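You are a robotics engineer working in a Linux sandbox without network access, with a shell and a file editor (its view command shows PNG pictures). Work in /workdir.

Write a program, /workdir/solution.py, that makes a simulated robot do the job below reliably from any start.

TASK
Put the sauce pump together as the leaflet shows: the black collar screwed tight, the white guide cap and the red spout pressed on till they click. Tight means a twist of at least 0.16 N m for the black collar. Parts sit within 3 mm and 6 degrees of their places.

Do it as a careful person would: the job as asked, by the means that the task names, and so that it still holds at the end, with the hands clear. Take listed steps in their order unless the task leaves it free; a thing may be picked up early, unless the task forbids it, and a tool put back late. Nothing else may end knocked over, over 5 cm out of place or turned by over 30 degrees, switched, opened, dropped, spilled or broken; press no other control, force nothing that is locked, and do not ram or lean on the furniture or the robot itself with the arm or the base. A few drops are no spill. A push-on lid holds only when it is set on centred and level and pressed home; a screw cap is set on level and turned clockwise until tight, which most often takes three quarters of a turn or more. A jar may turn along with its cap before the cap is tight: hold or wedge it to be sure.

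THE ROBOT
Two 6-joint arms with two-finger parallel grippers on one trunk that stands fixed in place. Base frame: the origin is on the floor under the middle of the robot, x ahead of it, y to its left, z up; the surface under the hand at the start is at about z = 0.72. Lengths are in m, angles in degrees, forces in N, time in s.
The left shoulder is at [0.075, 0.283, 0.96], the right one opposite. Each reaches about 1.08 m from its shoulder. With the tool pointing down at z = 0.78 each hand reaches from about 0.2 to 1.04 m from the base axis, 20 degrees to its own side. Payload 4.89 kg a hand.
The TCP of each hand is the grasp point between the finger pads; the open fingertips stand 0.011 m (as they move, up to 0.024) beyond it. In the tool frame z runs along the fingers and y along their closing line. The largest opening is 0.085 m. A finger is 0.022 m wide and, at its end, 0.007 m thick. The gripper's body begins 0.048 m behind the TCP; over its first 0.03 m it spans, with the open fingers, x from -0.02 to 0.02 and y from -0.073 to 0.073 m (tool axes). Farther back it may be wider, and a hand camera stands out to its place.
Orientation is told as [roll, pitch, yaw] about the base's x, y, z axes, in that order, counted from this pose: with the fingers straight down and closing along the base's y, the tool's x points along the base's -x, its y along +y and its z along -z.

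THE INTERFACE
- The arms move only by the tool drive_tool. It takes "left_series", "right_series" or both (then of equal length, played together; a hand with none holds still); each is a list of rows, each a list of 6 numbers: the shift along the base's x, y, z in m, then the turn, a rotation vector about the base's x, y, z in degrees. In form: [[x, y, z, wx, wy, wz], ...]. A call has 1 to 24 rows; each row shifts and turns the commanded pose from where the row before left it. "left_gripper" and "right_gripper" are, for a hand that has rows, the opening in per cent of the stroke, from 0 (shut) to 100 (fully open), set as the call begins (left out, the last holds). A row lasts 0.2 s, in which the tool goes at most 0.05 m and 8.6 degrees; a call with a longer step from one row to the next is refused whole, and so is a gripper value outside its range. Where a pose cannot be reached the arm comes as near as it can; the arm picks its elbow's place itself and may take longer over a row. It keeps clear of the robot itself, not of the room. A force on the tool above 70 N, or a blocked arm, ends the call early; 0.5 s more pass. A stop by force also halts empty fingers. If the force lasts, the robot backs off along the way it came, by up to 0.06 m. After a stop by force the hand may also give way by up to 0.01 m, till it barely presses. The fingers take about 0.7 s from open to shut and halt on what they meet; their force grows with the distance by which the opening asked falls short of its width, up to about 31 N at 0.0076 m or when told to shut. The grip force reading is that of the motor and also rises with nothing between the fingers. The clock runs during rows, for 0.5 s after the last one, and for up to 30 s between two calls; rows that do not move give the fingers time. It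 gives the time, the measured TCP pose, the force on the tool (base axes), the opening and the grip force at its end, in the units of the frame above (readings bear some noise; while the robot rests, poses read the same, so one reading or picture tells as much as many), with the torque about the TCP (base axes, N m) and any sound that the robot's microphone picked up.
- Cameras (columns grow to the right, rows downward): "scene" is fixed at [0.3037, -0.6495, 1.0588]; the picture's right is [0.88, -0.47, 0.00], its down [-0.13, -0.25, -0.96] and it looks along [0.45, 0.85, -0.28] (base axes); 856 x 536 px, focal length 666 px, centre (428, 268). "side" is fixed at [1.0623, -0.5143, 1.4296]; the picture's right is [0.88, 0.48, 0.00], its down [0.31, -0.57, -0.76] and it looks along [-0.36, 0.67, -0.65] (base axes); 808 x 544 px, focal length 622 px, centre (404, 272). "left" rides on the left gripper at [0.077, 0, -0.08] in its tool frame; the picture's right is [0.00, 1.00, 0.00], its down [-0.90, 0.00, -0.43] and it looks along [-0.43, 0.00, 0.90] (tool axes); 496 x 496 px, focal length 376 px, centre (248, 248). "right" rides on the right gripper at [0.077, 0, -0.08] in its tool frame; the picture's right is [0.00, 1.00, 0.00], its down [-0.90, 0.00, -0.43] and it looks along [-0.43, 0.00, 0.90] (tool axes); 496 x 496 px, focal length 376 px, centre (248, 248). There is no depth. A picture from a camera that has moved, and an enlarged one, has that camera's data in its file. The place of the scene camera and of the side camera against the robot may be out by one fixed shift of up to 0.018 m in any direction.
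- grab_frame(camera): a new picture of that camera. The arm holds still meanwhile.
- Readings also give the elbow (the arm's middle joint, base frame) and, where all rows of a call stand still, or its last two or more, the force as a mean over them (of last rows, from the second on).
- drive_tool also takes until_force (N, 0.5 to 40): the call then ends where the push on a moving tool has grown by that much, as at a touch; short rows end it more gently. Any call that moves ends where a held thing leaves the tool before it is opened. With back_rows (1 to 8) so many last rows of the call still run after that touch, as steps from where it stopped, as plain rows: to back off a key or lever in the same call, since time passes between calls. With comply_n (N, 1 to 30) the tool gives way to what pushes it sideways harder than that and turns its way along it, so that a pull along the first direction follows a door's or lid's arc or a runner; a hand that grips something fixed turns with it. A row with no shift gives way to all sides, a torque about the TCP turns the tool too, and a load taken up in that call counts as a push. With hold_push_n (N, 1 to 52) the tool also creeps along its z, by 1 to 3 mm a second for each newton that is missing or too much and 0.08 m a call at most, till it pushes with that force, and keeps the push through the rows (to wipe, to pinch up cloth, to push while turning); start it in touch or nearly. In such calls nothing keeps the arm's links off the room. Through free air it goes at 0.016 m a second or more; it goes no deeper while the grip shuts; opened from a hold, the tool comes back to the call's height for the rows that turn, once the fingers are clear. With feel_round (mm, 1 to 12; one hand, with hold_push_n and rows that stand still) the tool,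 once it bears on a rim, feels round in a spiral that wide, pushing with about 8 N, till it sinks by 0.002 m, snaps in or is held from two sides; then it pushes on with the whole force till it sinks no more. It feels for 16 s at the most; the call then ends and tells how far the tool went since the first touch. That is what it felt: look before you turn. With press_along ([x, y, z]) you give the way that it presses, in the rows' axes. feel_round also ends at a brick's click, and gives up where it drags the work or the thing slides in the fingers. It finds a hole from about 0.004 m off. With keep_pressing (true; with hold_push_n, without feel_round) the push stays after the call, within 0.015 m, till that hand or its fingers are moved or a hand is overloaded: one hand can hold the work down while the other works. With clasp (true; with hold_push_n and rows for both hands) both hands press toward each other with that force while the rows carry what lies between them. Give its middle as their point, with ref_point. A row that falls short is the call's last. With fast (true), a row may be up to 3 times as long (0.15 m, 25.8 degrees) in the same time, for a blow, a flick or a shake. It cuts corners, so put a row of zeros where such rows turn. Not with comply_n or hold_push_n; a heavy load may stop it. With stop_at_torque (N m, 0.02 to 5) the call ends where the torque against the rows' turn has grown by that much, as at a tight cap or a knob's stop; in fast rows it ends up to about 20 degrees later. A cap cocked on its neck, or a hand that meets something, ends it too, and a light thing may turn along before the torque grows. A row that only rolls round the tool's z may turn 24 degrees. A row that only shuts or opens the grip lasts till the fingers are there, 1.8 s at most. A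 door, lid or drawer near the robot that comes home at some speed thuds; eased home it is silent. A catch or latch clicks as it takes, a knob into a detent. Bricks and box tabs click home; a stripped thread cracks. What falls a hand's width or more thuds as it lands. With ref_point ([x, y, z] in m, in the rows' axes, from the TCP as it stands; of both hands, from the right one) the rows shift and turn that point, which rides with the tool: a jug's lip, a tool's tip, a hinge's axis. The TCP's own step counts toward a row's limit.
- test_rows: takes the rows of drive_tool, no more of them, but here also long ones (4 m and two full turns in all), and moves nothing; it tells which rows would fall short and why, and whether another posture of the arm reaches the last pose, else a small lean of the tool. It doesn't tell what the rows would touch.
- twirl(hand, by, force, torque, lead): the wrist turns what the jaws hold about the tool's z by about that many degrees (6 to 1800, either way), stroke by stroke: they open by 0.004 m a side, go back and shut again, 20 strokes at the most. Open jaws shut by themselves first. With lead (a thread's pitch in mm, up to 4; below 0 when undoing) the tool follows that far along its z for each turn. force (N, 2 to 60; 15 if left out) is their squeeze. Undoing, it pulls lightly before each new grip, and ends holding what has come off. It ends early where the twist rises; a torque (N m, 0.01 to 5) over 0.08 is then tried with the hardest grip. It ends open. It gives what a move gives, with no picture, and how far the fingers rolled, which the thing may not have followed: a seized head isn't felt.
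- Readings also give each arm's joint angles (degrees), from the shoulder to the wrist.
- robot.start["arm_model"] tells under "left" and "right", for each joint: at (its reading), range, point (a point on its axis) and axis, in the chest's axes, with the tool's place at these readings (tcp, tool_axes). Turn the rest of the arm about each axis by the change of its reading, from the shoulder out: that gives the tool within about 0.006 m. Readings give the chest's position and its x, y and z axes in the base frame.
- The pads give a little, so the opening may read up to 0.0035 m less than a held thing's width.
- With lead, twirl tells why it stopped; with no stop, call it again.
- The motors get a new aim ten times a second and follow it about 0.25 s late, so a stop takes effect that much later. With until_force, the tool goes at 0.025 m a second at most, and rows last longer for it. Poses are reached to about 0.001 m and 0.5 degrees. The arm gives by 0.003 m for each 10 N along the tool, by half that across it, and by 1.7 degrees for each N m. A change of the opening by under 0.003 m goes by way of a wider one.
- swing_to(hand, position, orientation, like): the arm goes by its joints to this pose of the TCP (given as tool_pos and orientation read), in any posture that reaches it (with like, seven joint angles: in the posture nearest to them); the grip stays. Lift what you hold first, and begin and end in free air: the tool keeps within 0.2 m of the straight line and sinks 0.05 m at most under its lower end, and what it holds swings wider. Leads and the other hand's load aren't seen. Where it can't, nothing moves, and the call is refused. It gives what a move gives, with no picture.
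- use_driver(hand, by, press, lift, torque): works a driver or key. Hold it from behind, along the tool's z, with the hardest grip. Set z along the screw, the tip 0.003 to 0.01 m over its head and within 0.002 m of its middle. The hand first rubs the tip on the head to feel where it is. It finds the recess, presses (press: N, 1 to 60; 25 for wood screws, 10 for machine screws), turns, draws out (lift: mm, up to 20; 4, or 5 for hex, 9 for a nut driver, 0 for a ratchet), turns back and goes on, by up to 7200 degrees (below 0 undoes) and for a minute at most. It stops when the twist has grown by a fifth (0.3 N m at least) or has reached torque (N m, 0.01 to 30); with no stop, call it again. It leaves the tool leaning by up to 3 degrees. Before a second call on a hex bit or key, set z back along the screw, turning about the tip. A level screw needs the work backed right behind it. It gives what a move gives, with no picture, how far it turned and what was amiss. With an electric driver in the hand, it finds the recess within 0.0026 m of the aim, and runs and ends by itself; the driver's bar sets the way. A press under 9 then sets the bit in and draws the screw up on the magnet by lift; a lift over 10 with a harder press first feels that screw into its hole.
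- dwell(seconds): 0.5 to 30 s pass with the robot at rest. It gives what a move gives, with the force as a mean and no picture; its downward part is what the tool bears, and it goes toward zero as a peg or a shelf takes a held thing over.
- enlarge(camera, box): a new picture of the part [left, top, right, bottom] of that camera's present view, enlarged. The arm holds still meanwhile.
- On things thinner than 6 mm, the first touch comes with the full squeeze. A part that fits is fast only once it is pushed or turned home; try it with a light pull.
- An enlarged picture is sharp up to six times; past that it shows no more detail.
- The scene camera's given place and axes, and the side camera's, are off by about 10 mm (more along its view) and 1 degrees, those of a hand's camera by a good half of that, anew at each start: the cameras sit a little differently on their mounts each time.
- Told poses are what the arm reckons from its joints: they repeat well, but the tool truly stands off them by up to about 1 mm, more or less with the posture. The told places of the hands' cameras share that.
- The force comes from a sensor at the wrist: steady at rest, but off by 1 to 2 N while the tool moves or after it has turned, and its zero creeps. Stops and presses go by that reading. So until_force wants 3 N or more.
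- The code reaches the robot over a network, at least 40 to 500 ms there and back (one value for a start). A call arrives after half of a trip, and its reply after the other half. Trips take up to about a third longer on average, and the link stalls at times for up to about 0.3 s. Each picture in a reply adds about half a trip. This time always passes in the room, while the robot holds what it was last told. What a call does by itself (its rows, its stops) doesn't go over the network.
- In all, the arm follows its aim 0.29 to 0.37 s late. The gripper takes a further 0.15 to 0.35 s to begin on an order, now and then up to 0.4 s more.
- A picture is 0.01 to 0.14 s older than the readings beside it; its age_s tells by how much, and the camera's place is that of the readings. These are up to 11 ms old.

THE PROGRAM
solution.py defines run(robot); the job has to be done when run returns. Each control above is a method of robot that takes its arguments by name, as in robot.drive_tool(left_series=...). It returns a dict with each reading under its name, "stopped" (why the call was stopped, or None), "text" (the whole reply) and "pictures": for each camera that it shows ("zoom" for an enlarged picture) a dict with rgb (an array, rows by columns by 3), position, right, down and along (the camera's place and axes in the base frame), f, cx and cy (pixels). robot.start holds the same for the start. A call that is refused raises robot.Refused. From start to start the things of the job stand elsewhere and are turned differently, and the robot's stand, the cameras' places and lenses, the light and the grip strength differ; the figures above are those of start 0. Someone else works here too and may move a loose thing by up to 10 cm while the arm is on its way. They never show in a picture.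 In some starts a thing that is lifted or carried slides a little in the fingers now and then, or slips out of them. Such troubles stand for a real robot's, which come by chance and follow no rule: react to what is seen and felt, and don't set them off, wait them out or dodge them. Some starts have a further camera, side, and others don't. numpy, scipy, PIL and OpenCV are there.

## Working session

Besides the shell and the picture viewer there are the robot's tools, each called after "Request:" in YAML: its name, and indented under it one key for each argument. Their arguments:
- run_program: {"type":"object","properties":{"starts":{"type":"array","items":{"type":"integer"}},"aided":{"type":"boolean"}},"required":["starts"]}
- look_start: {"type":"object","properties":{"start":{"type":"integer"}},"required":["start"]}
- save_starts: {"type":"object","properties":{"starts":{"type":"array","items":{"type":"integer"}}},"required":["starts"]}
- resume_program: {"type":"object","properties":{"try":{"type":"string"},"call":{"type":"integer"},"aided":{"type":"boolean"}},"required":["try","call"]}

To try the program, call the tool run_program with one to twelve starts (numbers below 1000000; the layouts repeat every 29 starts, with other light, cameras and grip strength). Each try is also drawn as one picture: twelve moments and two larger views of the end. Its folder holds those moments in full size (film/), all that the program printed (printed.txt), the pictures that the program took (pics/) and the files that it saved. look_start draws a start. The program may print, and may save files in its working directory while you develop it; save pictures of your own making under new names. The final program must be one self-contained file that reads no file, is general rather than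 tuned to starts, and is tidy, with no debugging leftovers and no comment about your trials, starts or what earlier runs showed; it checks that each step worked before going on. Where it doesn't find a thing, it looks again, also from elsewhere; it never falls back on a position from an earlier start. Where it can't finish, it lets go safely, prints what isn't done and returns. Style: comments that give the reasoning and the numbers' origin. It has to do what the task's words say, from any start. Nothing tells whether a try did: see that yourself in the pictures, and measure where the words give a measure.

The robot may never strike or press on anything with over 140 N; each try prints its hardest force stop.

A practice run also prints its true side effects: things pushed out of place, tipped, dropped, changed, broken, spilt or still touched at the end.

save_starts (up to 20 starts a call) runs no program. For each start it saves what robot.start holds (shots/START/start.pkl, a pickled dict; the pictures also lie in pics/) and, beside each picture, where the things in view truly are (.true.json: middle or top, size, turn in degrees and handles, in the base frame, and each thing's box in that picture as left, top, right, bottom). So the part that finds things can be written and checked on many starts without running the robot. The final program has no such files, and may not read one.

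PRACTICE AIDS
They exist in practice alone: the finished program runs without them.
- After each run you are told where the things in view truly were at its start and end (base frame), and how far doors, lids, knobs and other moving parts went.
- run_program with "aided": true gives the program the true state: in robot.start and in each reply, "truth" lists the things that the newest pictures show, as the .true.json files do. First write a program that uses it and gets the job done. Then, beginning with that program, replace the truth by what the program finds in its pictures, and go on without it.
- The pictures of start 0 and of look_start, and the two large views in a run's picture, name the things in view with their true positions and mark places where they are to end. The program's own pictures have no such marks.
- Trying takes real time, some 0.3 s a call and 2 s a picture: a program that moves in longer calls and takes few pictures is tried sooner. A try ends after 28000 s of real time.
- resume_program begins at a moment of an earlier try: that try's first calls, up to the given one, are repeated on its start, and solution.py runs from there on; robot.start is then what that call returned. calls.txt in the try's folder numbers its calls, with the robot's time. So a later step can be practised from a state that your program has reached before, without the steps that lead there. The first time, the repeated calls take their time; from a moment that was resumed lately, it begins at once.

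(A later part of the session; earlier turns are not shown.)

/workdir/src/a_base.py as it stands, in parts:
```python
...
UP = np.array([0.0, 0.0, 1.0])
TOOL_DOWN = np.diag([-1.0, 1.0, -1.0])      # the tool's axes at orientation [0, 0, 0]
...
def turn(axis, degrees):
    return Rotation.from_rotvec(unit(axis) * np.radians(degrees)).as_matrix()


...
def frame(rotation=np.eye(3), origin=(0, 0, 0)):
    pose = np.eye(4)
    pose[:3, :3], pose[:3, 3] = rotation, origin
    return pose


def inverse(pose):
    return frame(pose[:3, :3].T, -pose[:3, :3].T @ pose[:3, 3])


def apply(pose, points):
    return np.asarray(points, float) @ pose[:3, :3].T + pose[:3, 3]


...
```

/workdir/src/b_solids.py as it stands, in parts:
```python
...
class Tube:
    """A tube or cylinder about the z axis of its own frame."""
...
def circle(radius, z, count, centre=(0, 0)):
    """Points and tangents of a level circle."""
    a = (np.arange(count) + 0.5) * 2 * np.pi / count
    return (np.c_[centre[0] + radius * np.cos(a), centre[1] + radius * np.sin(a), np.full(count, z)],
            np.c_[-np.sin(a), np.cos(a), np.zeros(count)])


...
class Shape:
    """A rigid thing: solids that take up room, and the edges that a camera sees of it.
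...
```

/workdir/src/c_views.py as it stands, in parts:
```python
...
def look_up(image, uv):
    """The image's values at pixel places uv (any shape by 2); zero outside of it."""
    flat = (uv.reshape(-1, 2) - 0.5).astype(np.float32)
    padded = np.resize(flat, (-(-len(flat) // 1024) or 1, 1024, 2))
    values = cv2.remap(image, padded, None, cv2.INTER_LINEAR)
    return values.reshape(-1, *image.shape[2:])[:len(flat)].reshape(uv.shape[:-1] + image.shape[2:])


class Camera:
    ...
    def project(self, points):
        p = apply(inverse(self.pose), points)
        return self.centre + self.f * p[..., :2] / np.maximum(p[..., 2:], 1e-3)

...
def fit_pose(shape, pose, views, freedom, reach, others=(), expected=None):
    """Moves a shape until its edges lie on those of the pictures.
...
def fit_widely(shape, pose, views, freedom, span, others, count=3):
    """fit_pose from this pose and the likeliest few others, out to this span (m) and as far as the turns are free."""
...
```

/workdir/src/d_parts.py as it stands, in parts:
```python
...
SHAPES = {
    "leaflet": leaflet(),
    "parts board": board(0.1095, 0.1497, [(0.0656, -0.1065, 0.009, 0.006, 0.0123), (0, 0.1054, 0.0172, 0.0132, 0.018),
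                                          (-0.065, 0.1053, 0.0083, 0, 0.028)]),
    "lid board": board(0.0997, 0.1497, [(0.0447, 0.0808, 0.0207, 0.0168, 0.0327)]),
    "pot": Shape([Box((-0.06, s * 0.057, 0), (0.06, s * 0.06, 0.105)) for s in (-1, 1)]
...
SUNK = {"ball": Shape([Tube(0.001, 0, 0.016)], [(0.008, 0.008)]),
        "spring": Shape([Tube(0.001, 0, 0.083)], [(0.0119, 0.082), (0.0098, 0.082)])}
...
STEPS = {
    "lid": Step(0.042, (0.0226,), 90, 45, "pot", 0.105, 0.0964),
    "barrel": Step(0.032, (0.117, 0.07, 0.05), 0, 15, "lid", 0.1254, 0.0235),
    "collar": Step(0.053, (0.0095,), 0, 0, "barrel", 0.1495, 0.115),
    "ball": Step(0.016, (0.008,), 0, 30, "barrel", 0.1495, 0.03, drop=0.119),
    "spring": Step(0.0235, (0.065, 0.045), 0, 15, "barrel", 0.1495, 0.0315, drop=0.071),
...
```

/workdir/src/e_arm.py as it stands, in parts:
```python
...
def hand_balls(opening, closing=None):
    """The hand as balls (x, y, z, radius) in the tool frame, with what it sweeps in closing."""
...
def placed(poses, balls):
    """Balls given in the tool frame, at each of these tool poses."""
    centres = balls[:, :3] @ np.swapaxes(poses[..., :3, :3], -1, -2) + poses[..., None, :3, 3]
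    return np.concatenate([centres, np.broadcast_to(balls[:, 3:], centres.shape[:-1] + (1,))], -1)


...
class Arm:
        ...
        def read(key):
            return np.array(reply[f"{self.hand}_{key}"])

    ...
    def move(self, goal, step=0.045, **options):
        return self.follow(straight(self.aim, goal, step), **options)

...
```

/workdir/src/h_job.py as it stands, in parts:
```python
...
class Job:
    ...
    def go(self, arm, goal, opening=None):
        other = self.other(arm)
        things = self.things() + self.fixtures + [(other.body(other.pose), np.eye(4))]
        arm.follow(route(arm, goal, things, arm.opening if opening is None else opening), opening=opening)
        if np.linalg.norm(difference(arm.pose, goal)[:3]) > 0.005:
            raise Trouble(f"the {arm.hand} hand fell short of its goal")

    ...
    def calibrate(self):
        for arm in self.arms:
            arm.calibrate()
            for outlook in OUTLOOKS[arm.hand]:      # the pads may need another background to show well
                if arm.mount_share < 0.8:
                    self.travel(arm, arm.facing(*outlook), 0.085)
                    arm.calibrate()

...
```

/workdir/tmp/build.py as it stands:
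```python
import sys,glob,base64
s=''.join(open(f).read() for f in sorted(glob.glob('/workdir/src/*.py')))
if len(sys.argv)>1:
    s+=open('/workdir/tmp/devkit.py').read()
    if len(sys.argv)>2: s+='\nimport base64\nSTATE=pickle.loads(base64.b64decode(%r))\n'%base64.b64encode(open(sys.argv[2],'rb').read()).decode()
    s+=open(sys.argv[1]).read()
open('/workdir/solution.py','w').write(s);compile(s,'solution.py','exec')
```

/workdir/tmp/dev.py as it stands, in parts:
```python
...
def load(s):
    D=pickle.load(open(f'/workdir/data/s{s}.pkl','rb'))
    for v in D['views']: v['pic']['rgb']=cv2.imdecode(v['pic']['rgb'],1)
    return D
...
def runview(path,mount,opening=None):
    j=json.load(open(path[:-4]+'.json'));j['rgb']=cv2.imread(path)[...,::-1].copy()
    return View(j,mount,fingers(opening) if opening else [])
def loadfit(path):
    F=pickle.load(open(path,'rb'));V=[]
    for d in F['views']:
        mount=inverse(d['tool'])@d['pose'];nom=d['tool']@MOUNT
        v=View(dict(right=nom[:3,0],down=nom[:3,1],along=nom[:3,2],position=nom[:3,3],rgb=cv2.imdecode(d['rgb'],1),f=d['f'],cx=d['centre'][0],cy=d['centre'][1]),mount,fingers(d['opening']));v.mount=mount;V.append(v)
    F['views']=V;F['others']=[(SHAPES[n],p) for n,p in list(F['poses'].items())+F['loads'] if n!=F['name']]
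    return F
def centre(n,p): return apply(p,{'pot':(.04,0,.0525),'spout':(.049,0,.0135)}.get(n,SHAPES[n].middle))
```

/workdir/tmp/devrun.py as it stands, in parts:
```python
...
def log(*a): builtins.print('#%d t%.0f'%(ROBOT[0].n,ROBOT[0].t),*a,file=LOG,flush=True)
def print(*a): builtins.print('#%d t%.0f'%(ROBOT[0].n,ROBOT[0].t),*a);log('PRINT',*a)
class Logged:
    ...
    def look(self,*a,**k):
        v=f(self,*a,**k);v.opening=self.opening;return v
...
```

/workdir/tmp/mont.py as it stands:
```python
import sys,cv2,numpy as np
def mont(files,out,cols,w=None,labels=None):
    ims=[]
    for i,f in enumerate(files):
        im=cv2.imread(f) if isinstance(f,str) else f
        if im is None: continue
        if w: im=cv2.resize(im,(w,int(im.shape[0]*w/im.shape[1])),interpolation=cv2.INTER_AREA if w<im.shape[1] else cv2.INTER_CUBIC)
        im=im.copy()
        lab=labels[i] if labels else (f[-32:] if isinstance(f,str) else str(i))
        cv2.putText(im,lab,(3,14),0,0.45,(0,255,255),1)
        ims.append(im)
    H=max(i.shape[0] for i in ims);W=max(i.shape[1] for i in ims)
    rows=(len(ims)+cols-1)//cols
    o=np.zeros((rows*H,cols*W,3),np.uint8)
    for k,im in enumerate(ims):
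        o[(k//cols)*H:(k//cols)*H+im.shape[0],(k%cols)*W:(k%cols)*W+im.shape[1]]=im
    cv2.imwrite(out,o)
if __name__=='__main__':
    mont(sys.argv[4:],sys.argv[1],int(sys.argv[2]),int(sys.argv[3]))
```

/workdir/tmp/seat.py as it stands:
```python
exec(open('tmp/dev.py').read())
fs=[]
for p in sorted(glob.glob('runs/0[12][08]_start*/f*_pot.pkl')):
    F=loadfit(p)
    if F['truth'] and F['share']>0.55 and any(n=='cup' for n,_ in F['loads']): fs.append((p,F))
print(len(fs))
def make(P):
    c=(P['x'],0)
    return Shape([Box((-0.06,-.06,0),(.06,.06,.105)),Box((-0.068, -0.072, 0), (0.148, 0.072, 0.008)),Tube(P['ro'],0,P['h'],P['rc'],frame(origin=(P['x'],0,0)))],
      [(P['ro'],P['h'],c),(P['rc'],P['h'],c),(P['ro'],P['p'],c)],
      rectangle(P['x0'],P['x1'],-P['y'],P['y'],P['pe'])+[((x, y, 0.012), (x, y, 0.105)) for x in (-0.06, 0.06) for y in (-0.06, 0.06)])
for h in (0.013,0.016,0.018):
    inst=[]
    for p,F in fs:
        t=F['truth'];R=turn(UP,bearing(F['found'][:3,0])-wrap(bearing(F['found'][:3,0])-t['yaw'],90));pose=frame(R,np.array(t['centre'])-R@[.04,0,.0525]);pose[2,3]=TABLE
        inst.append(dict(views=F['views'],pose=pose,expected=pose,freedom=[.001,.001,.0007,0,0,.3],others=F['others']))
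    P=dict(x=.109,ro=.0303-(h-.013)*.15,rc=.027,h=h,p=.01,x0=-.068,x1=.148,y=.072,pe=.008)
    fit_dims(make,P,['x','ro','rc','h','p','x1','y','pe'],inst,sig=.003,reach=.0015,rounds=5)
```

```bash
cd /workdir; export OMP_NUM_THREADS=1 OPENBLAS_NUM_THREADS=1; sed -i "s#F=loadfit(p)#F=loadfit(p.replace('_pot.jpg','.pkl'))#; s#f\*_pot.pkl#f*_pot.jpg#" tmp/seat.py; python3 tmp/seat.py; grep -h "measure_load lid" runs/020_start*/log.txt | cut -c1-170; grep -l "measure_load lid share 0.[34]" runs/020_start*/log.txt
```

```text
#39 t100 FIT f004 measure_load lid share 0.82 moved [ 0.2 -0.1 -1.4 -0.1 -0.1 -0.3] at [893.3 189.7 879.3] ERR [ 0.3 -0.3 -1.2] tilt 0 true 0 yaw 0.3 0.4s
#39 t104 FIT f004 measure_load lid share 0.79 moved [ 0.1 -0.4 -0.2 -0.1  0.   0.2] at [853.3 211.2 879.5] ERR [ 0.3 -0.7 -0. ] tilt 0 true 0 yaw 0.2 0.4s
#39 t109 FIT f004 measure_load lid share 0.67 moved [ 0.8 -0.  -0.1  0.2 -0.   0.2] at [827.   26.5 879.5] ERR [ 1.1  0.5 -0. ] tilt 0 true 0 yaw -0.5 0.4s
#39 t111 FIT f003 measure_load lid share 0.77 moved [ 0.8 -0.   0.4  0.1 -0.2 -0.1] at [737.5 103.8 879.9] ERR [ 1.4  0.8 -0.6] tilt 0 true 0 yaw 0.2 0.4s
#72 t196 FIT f006 measure_load lid share 0.78 moved [ 0.1 -0.2  0.9 -0.1 -0.2  0. ] at [835.4  45.2 880.9] ERR [0.4 0.2 0.4] tilt 0 true 0 yaw 0.3 0.3s
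#39 t104 FIT f004 measure_load lid share 0.77 moved [ 0.2 -0.2 -0.4 -0.1  0.2 -0.1] at [752.3  82.8 880.1] ERR [ 0.4 -0.1 -0.4] tilt 0 true 0 yaw -0.1 0.4s
#39 t103 FIT f004 measure_load lid share 0.43 moved [-0.5  0.8 -1.6  2.7 -2.2  1.6] at [829.1 101.6 878.7] ERR [-1.4 -0.1  3.1] tilt 3 true 0 yaw 5.8 0.4s
#41 t105 FIT f005 measure_load lid share 0.35 moved [ 0.1  0.4 -0.7  0.8  0.2 -0.3] at [829.8 101.3 879.4] ERR [-0.2  1.1  2.9] tilt 1 true 4 yaw 4.8 0.4s
#42 t105 FIT f006 measure_load lid share 0.80 moved [ 0.4 -0.6 -3.8 -2.9  2.1 -5.3] at [830.  100.3 876.3] ERR [-0.5 -0.  -1.2] tilt 4 true 4 yaw -0.2 0.4s
#44 t107 FIT f007 measure_load lid share 0.79 moved [ 0.1 -0.3  0.1  0.  -0.  -0.1] at [829.6 100.1 879.6] ERR [-0.3  0.1 -0.9] tilt 0 true 0 yaw 0.1 0.4s
runs/020_start5/log.txtTraceback (most recent call last):
  File "/workdir/tmp/seat.py", line 4, in <module>
    F=loadfit(p.replace('_pot.jpg','.pkl'))
  File "<string>", line 55, in loadfit
FileNotFoundError: [Errno 2] No such file or directory: 'runs/010_start0/f002.pkl'
```

```bash
cd /workdir; export OMP_NUM_THREADS=1 OPENBLAS_NUM_THREADS=1; sed -i "s#sorted(glob.glob('runs/0\[12\]\[08\]_start\*/f\*_pot.jpg'))#glob.glob('runs/018_start*/f*_pot.jpg')+glob.glob('runs/020_start*/f*_pot.jpg')#" tmp/seat.py; python3 tmp/seat.py
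```

```text
8
0 {'x': np.float64(109.17), 'ro': np.float64(30.39), 'rc': np.float64(26.9), 'h': np.float64(13.24), 'p': np.float64(12.15), 'x1': np.float64(147.96), 'y': np.float64(71.85), 'pe': np.float64(8.08)} share 0.72 min 0.61
3 {'x': np.float64(109.31), 'ro': np.float64(30.64), 'rc': np.float64(26.81), 'h': np.float64(13.96), 'p': np.float64(14.84), 'x1': np.float64(147.97), 'y': np.float64(71.8), 'pe': np.float64(8.15)} share 0.71 min 0.60
4 {'x': np.float64(109.24), 'ro': np.float64(30.72), 'rc': np.float64(26.8), 'h': np.float64(13.9), 'p': np.float64(15.15), 'x1': np.float64(147.94), 'y': np.float64(71.84), 'pe': np.float64(8.08)} share 0.72 min 0.61
0 {'x': np.float64(108.82), 'ro': np.float64(30.51), 'rc': np.float64(27.05), 'h': np.float64(15.4), 'p': np.float64(12.62), 'x1': np.float64(147.92), 'y': np.float64(71.85), 'pe': np.float64(8.14)} share 0.64 min 0.52
3 {'x': np.float64(109.43), 'ro': np.float64(31.01), 'rc': np.float64(27.41), 'h': np.float64(16.78), 'p': np.float64(16.85), 'x1': np.float64(148.0), 'y': np.float64(71.82), 'pe': np.float64(8.05)} share 0.79 min 0.70
4 {'x': np.float64(109.49), 'ro': np.float64(31.0), 'rc': np.float64(27.58), 'h': np.float64(17.06), 'p': np.float64(16.98), 'x1': np.float64(147.99), 'y': np.float64(71.88), 'pe': np.float64(7.96)} share 0.88 min 0.79
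0 {'x': np.float64(109.05), 'ro': np.float64(29.77), 'rc': np.float64(27.16), 'h': np.float64(18.66), 'p': np.float64(10.68), 'x1': np.float64(147.97), 'y': np.float64(71.84), 'pe': np.float64(8.12)} share 0.66 min 0.54
3 {'x': np.float64(109.45), 'ro': np.float64(30.88), 'rc': np.float64(27.41), 'h': np.float64(17.82), 'p': np.float64(16.07), 'x1': np.float64(148.04), 'y': np.float64(71.78), 'pe': np.float64(8.14)} share 0.78 min 0.69
4 {'x': np.float64(109.47), 'ro': np.float64(30.96), 'rc': np.float64(27.54), 'h': np.float64(17.39), 'p': np.float64(16.54), 'x1': np.float64(148.02), 'y': np.float64(71.84), 'pe': np.float64(8.02)} share 0.83 min 0.72
```

```bash
cd /workdir; cat > tmp/exp_hand.py <<'E'

def run(robot):
    job=Job(robot);arm=job.arms[0];job.calibrate()
    right=job.arms[1]
    job.go(right,frame(turn(UP,60)@turn([0,1,0],-65)@TOOL_DOWN,(0.55,-0.1,1.12)),0.085)
    out=[]
    for roll in (0,30,60,90,150,-30):
        goal=frame(turn(UP,roll)@TOOL_DOWN,(0.70,0.17,1.08))
        arm.move(goal,opening=0.067)
        v=right.look()
        out.append(dict(tool=arm.pose,cam=v.pose,f=v.f,centre=v.centre,rgb=v.rgb,joints=arm.joints))
    pickle.dump(out,open('hand.pkl','wb'))
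E
python3 tmp/build.py tmp/exp_hand.py; head -20 tmp/devkit.py
```

```text
# ======== development only
import pickle,time
np.set_printoptions(precision=2,suppress=True,linewidth=200)
NAMES={'sauce pot':'pot','square pot lid':'lid','pump barrel':'barrel','drip cup':'cup','valve ball':'ball','return spring':'spring','blue piston':'piston','yellow portion ring':'ring','black collar':'collar','white guide cap':'cap','red spout':'spout','pump parts board':'parts board','pot lid board':'lid board','leaflet':'leaflet'}
def truth_pose(t):
    n=NAMES[t['name']]
    R=turn(UP,t['yaw']-(90 if n in('pot','spout') else 0));off={'pot':(.04,0,0),'spout':(.049,0,0),'leaflet':(0,.0965,0)}.get(n,(0,0,0))
    return frame(R,np.r_[t['centre'][:2],t['foot_top_z'][0]]-R@off)
def draw(view,things,others=(),up=1):
    im=cv2.resize(np.ascontiguousarray(view.rgb[...,::-1]),None,fx=up,fy=up,interpolation=cv2.INTER_CUBIC)
    for shape,pose in things:
        p,n=view.outline(shape,pose,6/up,[o for o in others if o[0] is not shape])
        for u in view.project(apply(pose,p)): cv2.circle(im,tuple(int(round((x*up-0.5)*16)) for x in u),12,(255,0,255),-1,cv2.LINE_AA,4)
    return im
```

Request:
run_program:
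  starts: [0]
  aided: true

```text
start 0: the program ran to its end; ended at 23 s after 17 calls; force stops 0; side effects: none; picture: runs/021_start0/film.png
truly, at the start (base frame, m): sauce pot middle [0.823, 0.162, 0.772], turned 72.0 degrees; square pot lid middle [0.715, 0.45, 0.742], turned 178.0 degrees; pump barrel middle [0.666, 0.342, 0.791], turned -65.0 degrees; drip cup middle [0.943, 0.337, 0.735], turned -97.0 degrees; valve ball middle [0.9, -0.055, 0.736], turned 73.0 degrees; return spring middle [0.766, -0.128, 0.77], turned -16.0 degrees; blue piston middle [0.724, -0.146, 0.769], turned -87.0 degrees; yellow portion ring middle [0.962, -0.039, 0.727], turned 85.0 degrees; black collar middle [0.888, -0.157, 0.737], turned 59.0 degrees; white guide cap middle [0.718, -0.063, 0.734], turned 100.0 degrees; red spout middle [0.667, -0.247, 0.733], turned -50.0 degrees; pump parts board middle [0.75, -0.085, 0.734], turned -90.0 degrees; pot lid board middle [0.75, 0.395, 0.736], turned -90.0 degrees; sauce board middle [0.755, -0.19, 0.614], turned -90.0 degrees
truly, at the end (base frame, m): sauce pot middle [0.823, 0.162, 0.772], turned 72.0 degrees; square pot lid middle [0.715, 0.45, 0.742], turned 178.0 degrees; pump barrel middle [0.666, 0.342, 0.791], turned -65.0 degrees; drip cup middle [0.943, 0.337, 0.735], turned -97.0 degrees; valve ball middle [0.9, -0.055, 0.736], turned 73.0 degrees; return spring middle [0.766, -0.128, 0.77], turned -16.0 degrees; blue piston middle [0.724, -0.146, 0.769], turned -87.0 degrees; yellow portion ring middle [0.962, -0.039, 0.727], turned 85.0 degrees; black collar middle [0.888, -0.157, 0.737], turned 59.0 degrees; white guide cap middle [0.718, -0.063, 0.734], turned 100.0 degrees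; red spout middle [0.667, -0.247, 0.733], turned -50.0 degrees; pot lid board middle [0.75, 0.395, 0.736], turned -90.0 degrees; pump parts board middle [0.75, -0.085, 0.734], turned -90.0 degrees
```

```bash
cd /workdir; cat > tmp/hand.py <<'E'
exec(open('tmp/dev.py').read())
H=pickle.load(open('runs/021_start0/hand.pkl','rb'));ims=[]
for h in H:
    up=2;im=cv2.resize(np.ascontiguousarray(np.clip(h['rgb'][...,::-1]*1.6,0,255).astype(np.uint8)),None,fx=up,fy=up,interpolation=cv2.INTER_CUBIC)
    B=placed(h['tool'],hand_balls(.067));p=apply(inverse(h['cam']),B[:,:3]);uv=h['centre']+h['f']*p[:,:2]/p[:,2:]
    for u,r,z in zip(uv,B[:,3],p[:,2]): cv2.circle(im,tuple(int(x*up) for x in u),max(1,int(up*h['f']*r/z)),(255,0,255),1,cv2.LINE_AA)
    ims.append(im[0:800,150:850])
cv2.imwrite('/tmp/m.png',cv2.resize(np.vstack([np.hstack(ims[:3]),np.hstack(ims[3:])]),None,fx=.8,fy=.8,interpolation=cv2.INTER_AREA))
E
python3 tmp/hand.py
```

```text
(no output)
```

View /tmp/m.png

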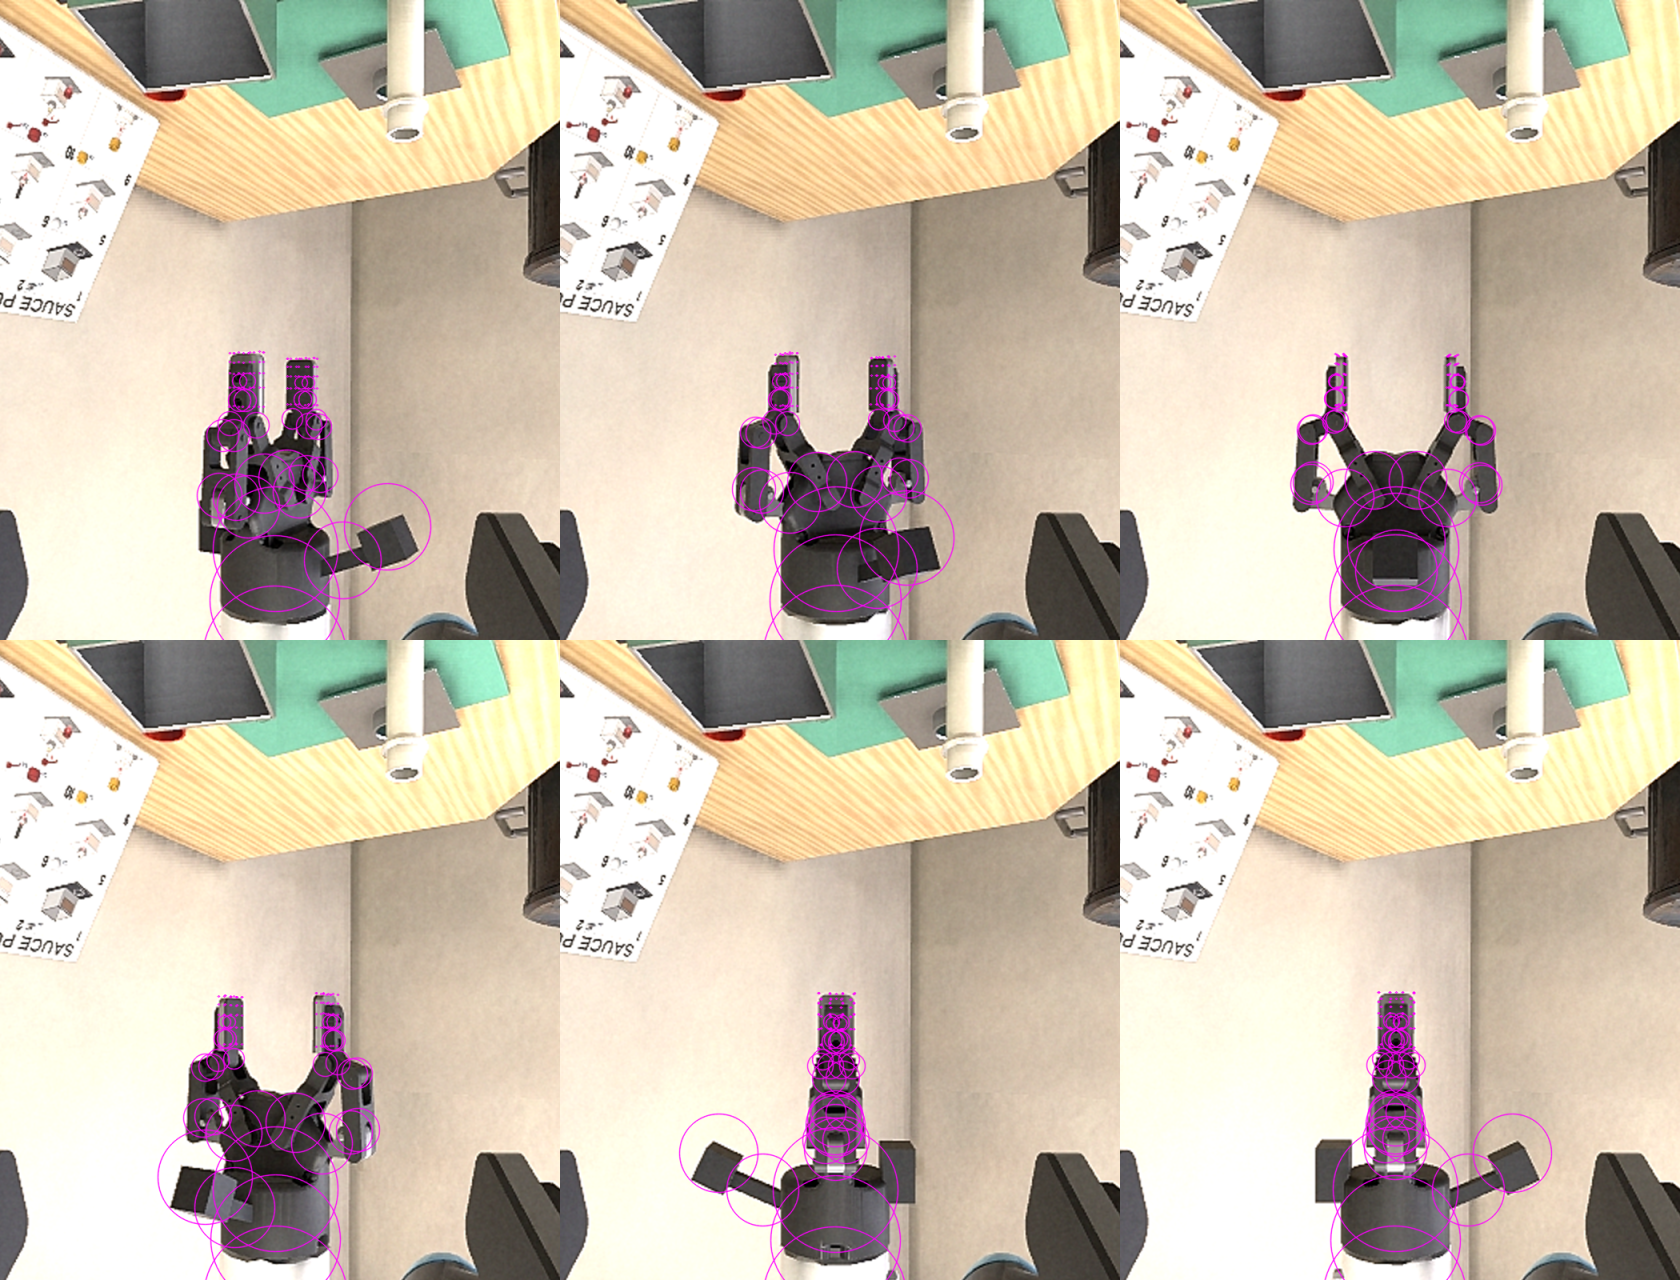

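```bash
cd /workdir; cat > tmp/picof.py <<'E'
import sys,glob
def picof(run,call):
    k=0
    for l in open(f'/workdir/runs/{run}/calls.txt'):
        w=l.split()
        if w and w[0].isdigit() and w[3] in('enlarge','grab_frame'):
            k+=1
            if int(w[0])==call: return glob.glob(f'/workdir/runs/{run}/pics/{k:03d}_*.png')[0]
def checks(run,name):
    return [(int(l.split()[0][1:]),l.split()[-1]) for l in open(f'/workdir/runs/{run}/log.txt') if f'CHECK {name}' in l]
if __name__=='__main__':
    for run in sorted(glob.glob('/workdir/runs/020_*')):
        run=run.split('/')[-1]
        for c,r in checks(run,sys.argv[1]): print(picof(run,c)[9:],end=' ')
E
python3 tmp/mont.py /tmp/m.png 6 280 $(python3 tmp/picof.py spring) $(python3 tmp/picof.py ball)
```

```text
Traceback (most recent call last):
  File "/workdir/tmp/picof.py", line 14, in <module>
    for c,r in checks(run,sys.argv[1]): print(picof(run,c)[9:],end=' ')
                                              ~~~~~^^^^^^^
  File "/workdir/tmp/picof.py", line 8, in picof
    if int(w[0])==call: return glob.glob(f'/workdir/runs/{run}/pics/{k:03d}_*.png')[0]
                               ~~~~~~~~~~~~~~~~~~~~~~~~~~~~~~~~~~~~~~~~~~~~~~~~~~~~^^^
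IndexError: list index out of range
Traceback (most recent call last):
  File "/workdir/tmp/picof.py", line 14, in <module>
    for c,r in checks(run,sys.argv[1]): print(picof(run,c)[9:],end=' ')
                                              ~~~~~^^^^^^^
  File "/workdir/tmp/picof.py", line 8, in picof
    if int(w[0])==call: return glob.glob(f'/workdir/runs/{run}/pics/{k:03d}_*.png')[0]
                               ~~~~~~~~~~~~~~~~~~~~~~~~~~~~~~~~~~~~~~~~~~~~~~~~~~~~^^^
IndexError: list index out of range
Traceback (most recent call last):
  File "/workdir/tmp/mont.py", line 19, in <module>
    mont(sys.argv[4:],sys.argv[1],int(sys.argv[2]),int(sys.argv[3]))
    ~~~~^^^^^^^^^^^^^^^^^^^^^^^^^^^^^^^^^^^^^^^^^^^^^^^^^^^^^^^^^^^^
  File "/workdir/tmp/mont.py", line 12, in mont
    H=max(i.shape[0] for i in ims);W=max(i.shape[1] for i in ims)
ValueError: max() iterable argument is empty
```

View /tmp/m.png

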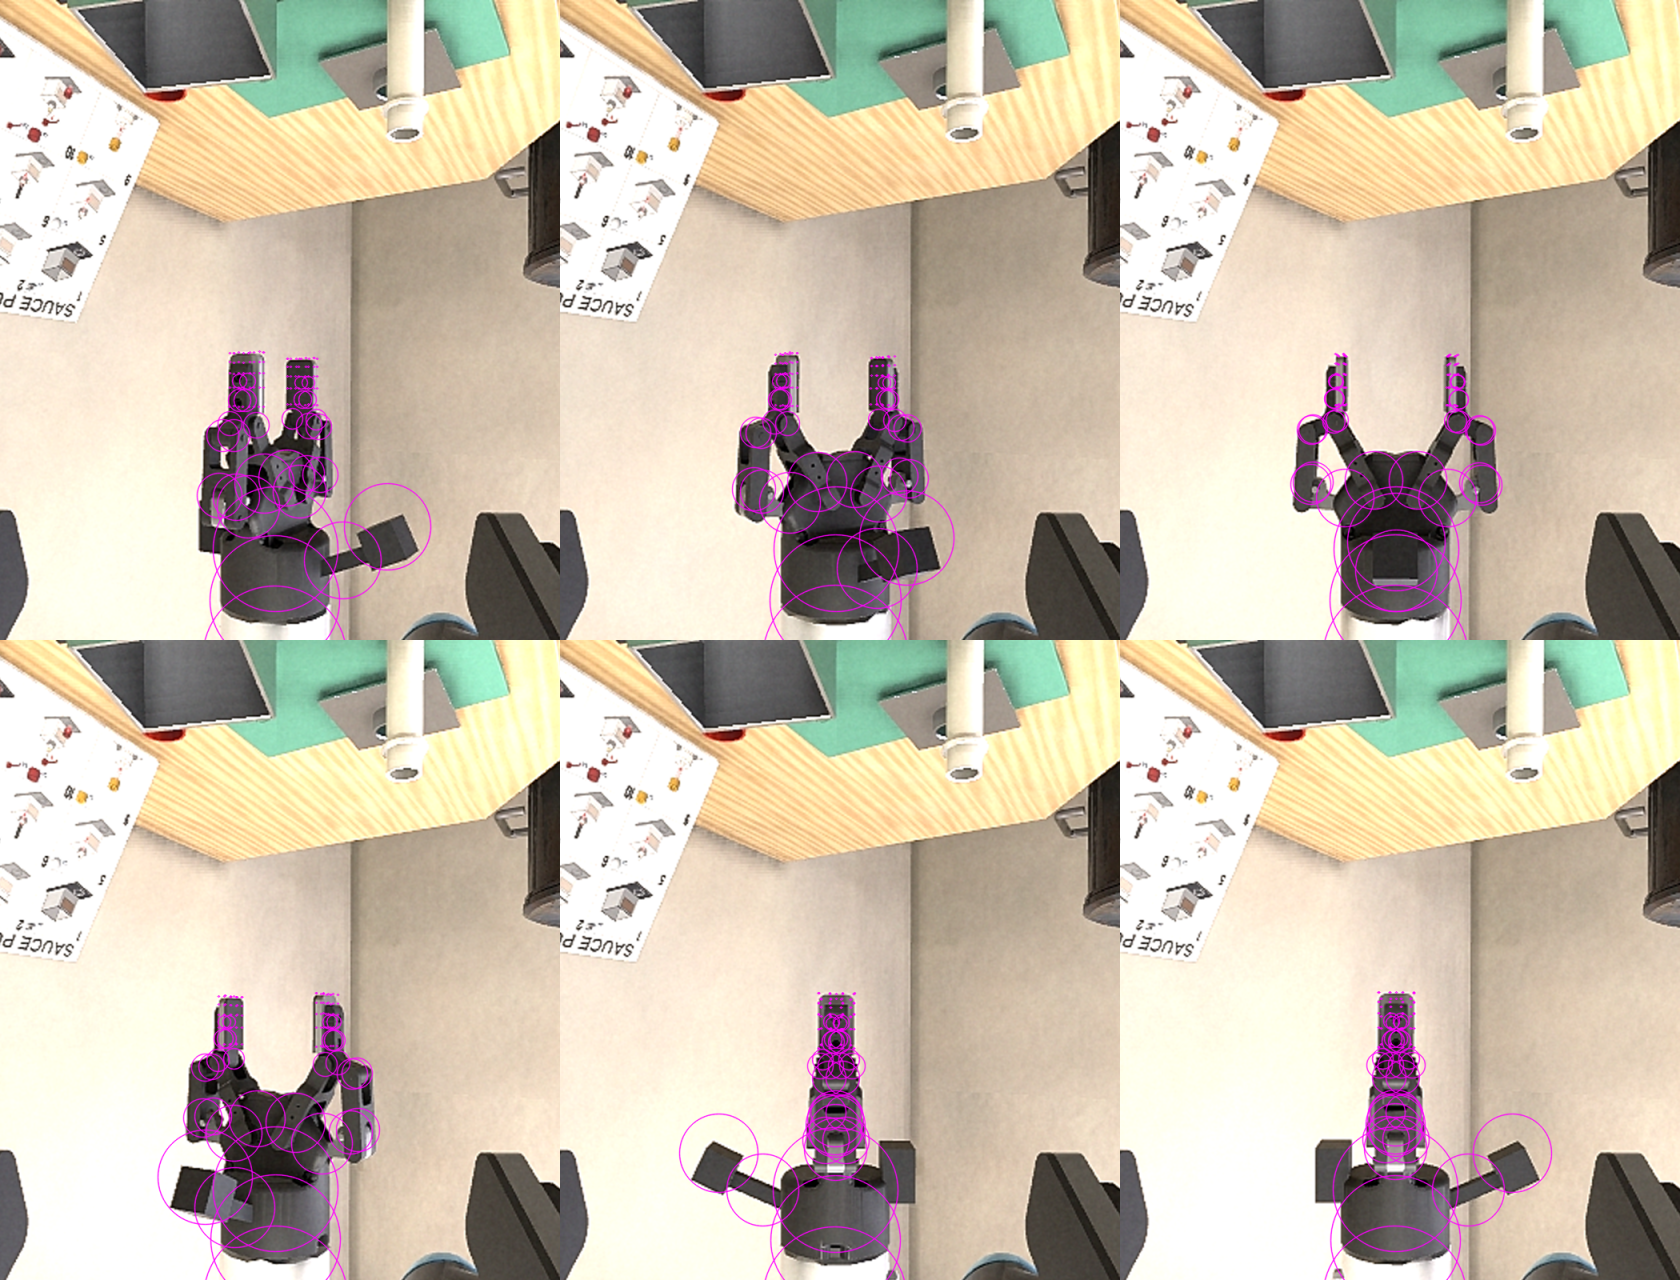

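```bash
cd /workdir; ls runs/020_start33/pics | grep png | sed -n 4,20p | tr '\n' ' '; ls runs/020_start33/pics | tail -2; grep -c "enlarge\|grab" runs/020_start33/calls.txt; sed -n 1,12p runs/020_start33/calls.txt; du -sh runs; df -h /workdir | tail -1
```

```text
000_side.png 001_zoom.png 002_zoom.png 003_zoom.png 004_zoom.png 008_left.png 010_left.png 013_left.png 015_left.png 019_left.png 023_right.png 026_right.png 028_right.png 031_right.png 037_zoom.png 046_zoom.png 051_left.png 559_zoom.json
559_zoom.png
172
1 0.1 s enlarge
2 0.2 s enlarge
3 2.6 s enlarge
4 2.7 s enlarge
5 7.0 s drive_tool
6 8.5 s drive_tool
7 8.6 s grab_frame
8 11.2 s drive_tool
9 11.3 s grab_frame
10 14.2 s drive_tool
11 14.2 s grab_frame
12 18.9 s drive_tool
1.8G	runs
/dev/vda        252G  3.6G   78G   5% /
```

```bash
cd /workdir; sed -i "s#return glob.glob(f'/workdir/runs/{run}/pics/{k:03d}_\*.png')\[0\]#return [p for p in sorted(glob.glob(f'/workdir/runs/{run}/pics/*.png')) if '/000_' not in p][k-1]#" tmp/picof.py; python3 tmp/mont.py /tmp/m.png 6 280 $(python3 tmp/picof.py spring) $(python3 tmp/picof.py ball)
```

```text
(no output)
```

View /tmp/m.png

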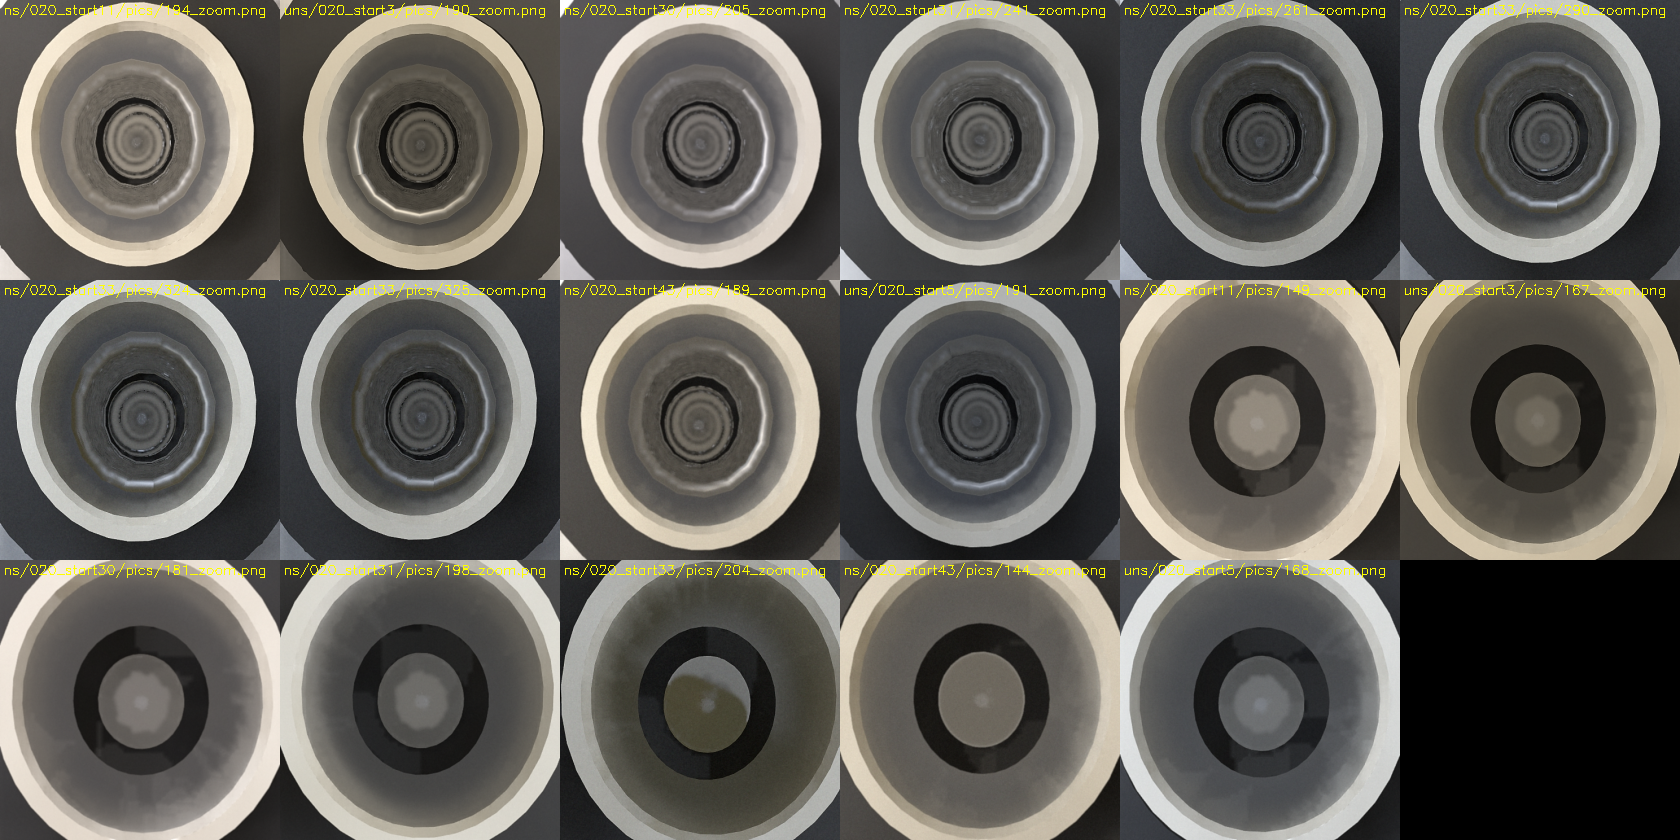

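```bash
cd /workdir; export OMP_NUM_THREADS=1 OPENBLAS_NUM_THREADS=1; cat > tmp/bore.py <<'E'
exec(open('tmp/dev.py').read())
from picof import picof,checks
import io
class U(pickle.Unpickler):
    def find_class(s,m,n):
        return globals()[n] if m=='<run_path>' else super().find_class(m,n)
def states(run):
    return sorted([pickle.load(open(p,'rb')) for p in glob.glob(f'runs/{run}/state_*.pkl')],key=lambda s:s['n'])
def rough(view,home,r0,r1,z):
    radii=np.arange(r0,r1,0.0003)
    logs=np.log(look_up(view.smooth,view.project(apply(home,np.array([circle(r,z,48)[0] for r in radii]))))).mean(2)
    return np.median(np.abs(np.diff(logs,2,axis=0)).sum(0)),np.median(np.abs(np.diff(logs,1,axis=0)).max(0))
if __name__=='__main__':
  for run in sorted(glob.glob('runs/020_*')+glob.glob('runs/018_*')):
    run=run[5:];S=states(run)
    for name in('ball','spring'):
        for c,r in checks(run,name):
            st=[s for s in S if s['n']>=c]
            if not st: continue
            st=st[0];p=picof(run,c);j=json.load(open(p[:-4]+'.json'));out=[]
            pot=st['job']['poses']['pot'];h=st['job']['lookouts'][name][0] if name in st['job']['lookouts'] else 0
            v=runview(p,st['arms'][h]['mount'])
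            for n in('ball','spring'):
                home=pot@frame(origin=UP*STEPS[n].home)
                out.append(max(s for _,s in fit_widely(SUNK[n],home,[v],[0.002,0.002,0,0,0,0],0.004,())))
            print(run,name,c,r,np.round(out,2),np.round(rough(v,home,.01,.0145,.082),3))
E
python3 tmp/bore.py
```

```text
018_start0 ball 118 True [0.26 0.17] [0.32 0.05]
018_start0 ball 148 True [0.28 0.18] [0.35 0.05]
018_start0 ball 178 True [0.27 0.18] [nan nan]
018_start0 ball 199 True [0.99 0.14] [0.21 0.05]
018_start0 spring 202 True [0.99 0.21] [0.3  0.05]
018_start0 spring 224 0.071 [0.8 0.5] [0.64 0.16]
018_start1 ball 117 True [0.19 0.13] [nan nan]
018_start1 ball 149 True [0.19 0.15] [0.69 0.3 ]
018_start1 ball 181 True [0.2  0.12] [0.69 0.31]
018_start1 ball 211 True [0.19 0.16] [0.69 0.32]
018_start1 ball 243 True [0.19 0.15] [0.72 0.31]
018_start14 ball 98 True [0.33 0.2 ] [0.38 0.06]
018_start14 ball 128 True [0.25 0.18] [0.35 0.06]
018_start14 ball 158 True [0.25 0.19] [0.33 0.06]
018_start14 ball 188 True [0.25 0.18] [0.35 0.06]
018_start14 ball 218 True [0.26 0.18] [0.35 0.06]
018_start2 ball 115 True [0.22 0.13] [0.23 0.05]
018_start2 ball 135 True [0.99 0.14] [0.22 0.04]
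018_start2 spring 136 True [0.99 0.17] [0.23 0.05]
018_start2 spring 166 True [0.99 0.18] [0.24 0.05]
018_start2 spring 198 True [0.99 0.17] [0.26 0.06]
018_start2 spring 228 True [0.99 0.19] [0.19 0.04]
018_start2 spring 258 True [0.98 0.16] [0.22 0.04]
018_start9 ball 144 True [0.18 0.12] [0.17 0.04]
018_start9 ball 164 True [0.99 0.14] [0.16 0.04]
018_start9 spring 165 True [0.99 0.15] [0.15 0.04]
018_start9 spring 198 False [0.16 0.26] [0.18 0.1 ]
018_start9 spring 228 0.071 [0.78 0.56] [0.53 0.13]
020_start11 ball 122 True [0.99 0.1 ] [0.16 0.03]
020_start11 spring 163 True [0.91 0.52] [0.51 0.13]
020_start3 ball 137 True [0.99 0.13] [0.14 0.03]
020_start3 spring 159 True [0.96 0.56] [0.94 0.24]
020_start30 ball 149 True [0.76 0.1 ] [0.14 0.04]
020_start30 spring 171 True [0.9  0.46] [0.49 0.13]
020_start31 ball 164 True [0.99 0.13] [0.17 0.04]
020_start31 spring 204 True [0.99 0.49] [0.67 0.15]
020_start33 ball 172 True [0.99 0.17] [0.36 0.05]
020_start33 spring 224 False [0.66 0.31] [0.84 0.2 ]
020_start33 spring 251 False [0.83 0.31] [0.8  0.25]
020_start33 spring 283 True [0.8  0.35] [0.78 0.21]
020_start33 spring 284 True [0.79 0.36] [0.76 0.21]
020_start43 ball 117 True [0.74 0.14] [0.22 0.03]
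020_start43 spring 158 True [0.79 0.43] [0.58 0.16]
020_start5 ball 139 True [0.99 0.14] [0.21 0.04]
020_start5 spring 161 True [0.84 0.52] [0.71 0.17]/workdir/tmp/bore.py:11: RuntimeWarning: divide by zero encountered in log
  logs=np.log(look_up(view.smooth,view.project(apply(home,np.array([circle(r,z,48)[0] for r in radii]))))).mean(2)
numpy/lib/_function_base_impl.py:1518: RuntimeWarning: invalid value encountered in subtract
  a = op(a[slice1], a[slice2])
```

```bash
cd /workdir; export OMP_NUM_THREADS=1 OPENBLAS_NUM_THREADS=1; cat > tmp/bore2.py <<'E'
__name__='x';exec(open('tmp/bore.py').read())
D=[]
for run in sorted(glob.glob('runs/020_*')):
    run=run[5:];S=states(run)
    for name in('ball','spring'):
        for c,r in checks(run,name):
            st=[s for s in S if s['n']>=c][0];h=st['job']['lookouts'][name][0]
            D.append((name=='spring',runview(picof(run,c),st['arms'][h]['mount']),st['job']['poses']['pot']@frame(origin=UP*STEPS['spring'].home)))
for gain in (1,2,3):
  for y,v,h in D: v.smooth=(((cv2.GaussianBlur(v.rgb.astype(np.float32)+25,(0,0),0.9))/100)**gain*100).astype(np.float32);v._grain={}
  for cs in ([(0.0119,.082),(.0098,.082)],[(.0098,.082)],[(.0098,.002)],[(.0102,.002)],[(.0098,.082),(.0100,.002)],[(.0119,.082),(.0108,.082),(.0098,.082)]):
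    sh=Shape([Tube(.001,0,.083)],cs);r=np.array([(y,max(s for _,s in fit_widely(sh,h,[v],[.002,.002,0,0,0,0],.004,()))) for y,v,h in D])
    print(gain,cs,np.sort(r[r[:,0]==0,1])[-3:],np.sort(r[r[:,0]==1,1])[:4])
E
python3 tmp/bore2.py
```

```text
1 [(0.0119, 0.082), (0.0098, 0.082)] [0.13 0.14 0.17] [0.31 0.31 0.35 0.36]
1 [(0.0098, 0.082)] [0.19 0.19 0.23] [0.33 0.4  0.42 0.42]
1 [(0.0098, 0.002)] [0.24 0.24 0.3 ] [0.48 0.52 0.56 0.6 ]
1 [(0.0102, 0.002)] [0.27 0.27 0.31] [0.39 0.4  0.42 0.44]
1 [(0.0098, 0.082), (0.01, 0.002)] [0.14 0.17 0.21] [0.37 0.39 0.4  0.41]
1 [(0.0119, 0.082), (0.0108, 0.082), (0.0098, 0.082)] [0.12 0.12 0.16] [0.32 0.35 0.38 0.38]
2 [(0.0119, 0.082), (0.0098, 0.082)] [0.22 0.22 0.28] [0.36 0.39 0.4  0.4 ]
2 [(0.0098, 0.082)] [0.23 0.25 0.33] [0.42 0.44 0.45 0.49]
2 [(0.0098, 0.002)] [0.33 0.36 0.41] [0.53 0.6  0.63 0.68]
2 [(0.0102, 0.002)] [0.36 0.37 0.44] [0.53 0.56 0.57 0.59]
2 [(0.0098, 0.082), (0.01, 0.002)] [0.24 0.29 0.36] [0.44 0.45 0.49 0.49]
2 [(0.0119, 0.082), (0.0108, 0.082), (0.0098, 0.082)] [0.18 0.21 0.28] [0.38 0.41 0.43 0.44]
3 [(0.0119, 0.082), (0.0098, 0.082)] [0.29 0.31 0.37] [0.4  0.41 0.44 0.45]
3 [(0.0098, 0.082)] [0.33 0.33 0.4 ] [0.41 0.43 0.47 0.48]
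3 [(0.0098, 0.002)] [0.41 0.45 0.48] [0.6  0.63 0.67 0.7 ]
3 [(0.0102, 0.002)] [0.42 0.42 0.52] [0.59 0.62 0.62 0.63]
3 [(0.0098, 0.082), (0.01, 0.002)] [0.28 0.36 0.42] [0.49 0.52 0.52 0.56]
3 [(0.0119, 0.082), (0.0108, 0.082), (0.0098, 0.082)] [0.26 0.28 0.36] [0.42 0.43 0.43 0.45]
```

```bash
cd /workdir; export OMP_NUM_THREADS=1 OPENBLAS_NUM_THREADS=1; cat > tmp/lv.py <<'E'
exec(open('tmp/dev.py').read())
import re,collections
D=collections.defaultdict(list)
for run in sorted(glob.glob('runs/020_*'))[int(sys.argv[1])::2]:
    for l in open(run+'/log.txt'):
        m=re.search(r'FIT (f\d+) (inspect|pick|measure_pump) (\w+) share',l)
        if not m or m[3] in('ball',): continue
        F=loadfit(f'{run}/{m[1]}.pkl');fr=list(F['freedom'])
        if not F['truth'] or F['share']<.3 or fr[2]!=0 or fr[3]!=0 or fr[0]!=.003: continue
        row=[]
        for z in(0,.0002,.0004,.001):
            fr[2]=z;p,s=fit_pose(SHAPES[m[3]],F['found'],F['views'],fr,.0012,F['others'],F['pose']);e=(centre(m[3],p)-F['truth']['centre'])*1e3
            row.append([s,np.hypot(*e[:2]),(p[2,3]-F['pose'][2,3])*1e3])
        D[m[2]].append(row)
pickle.dump(dict(D),open(f'/tmp/lv{sys.argv[1]}.pkl','wb'))
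E
python3 tmp/lv.py 0 & python3 tmp/lv.py 1; wait; python3 - <<'E'
import pickle,numpy as np
np.set_printoptions(precision=2,suppress=True)
A,B=[pickle.load(open(f'/tmp/lv{i}.pkl','rb')) for i in(0,1)]
for k in A:
    a=np.array(A[k]+B[k]);print(k,len(a),'min',a[:,:,0].min(0),'p10',np.percentile(a[:,:,0],10,axis=0),'xy rms',np.sqrt((a[:,:,1]**2).mean(0)),'max',a[:,:,1].max(0),'z',a[:,:,2].std(0))
E
```

```text
inspect 63 min [0.29 0.31 0.43 0.43] p10 [0.49 0.5  0.52 0.52] xy rms [0.73 0.7  0.68 0.67] max [1.57 1.52 1.41 1.39] z [0.   0.2  0.47 0.61]
pick 63 min [0.35 0.36 0.35 0.37] p10 [0.52 0.54 0.61 0.61] xy rms [0.84 0.79 0.74 0.72] max [1.89 1.81 1.43 1.41] z [0.   0.14 0.38 0.51]
measure_pump 64 min [0.45 0.45 0.56 0.56] p10 [0.61 0.61 0.63 0.63] xy rms [0.76 0.76 0.73 0.7 ] max [1.73 1.73 1.73 1.61] z [0.   0.06 0.2  0.44]
```

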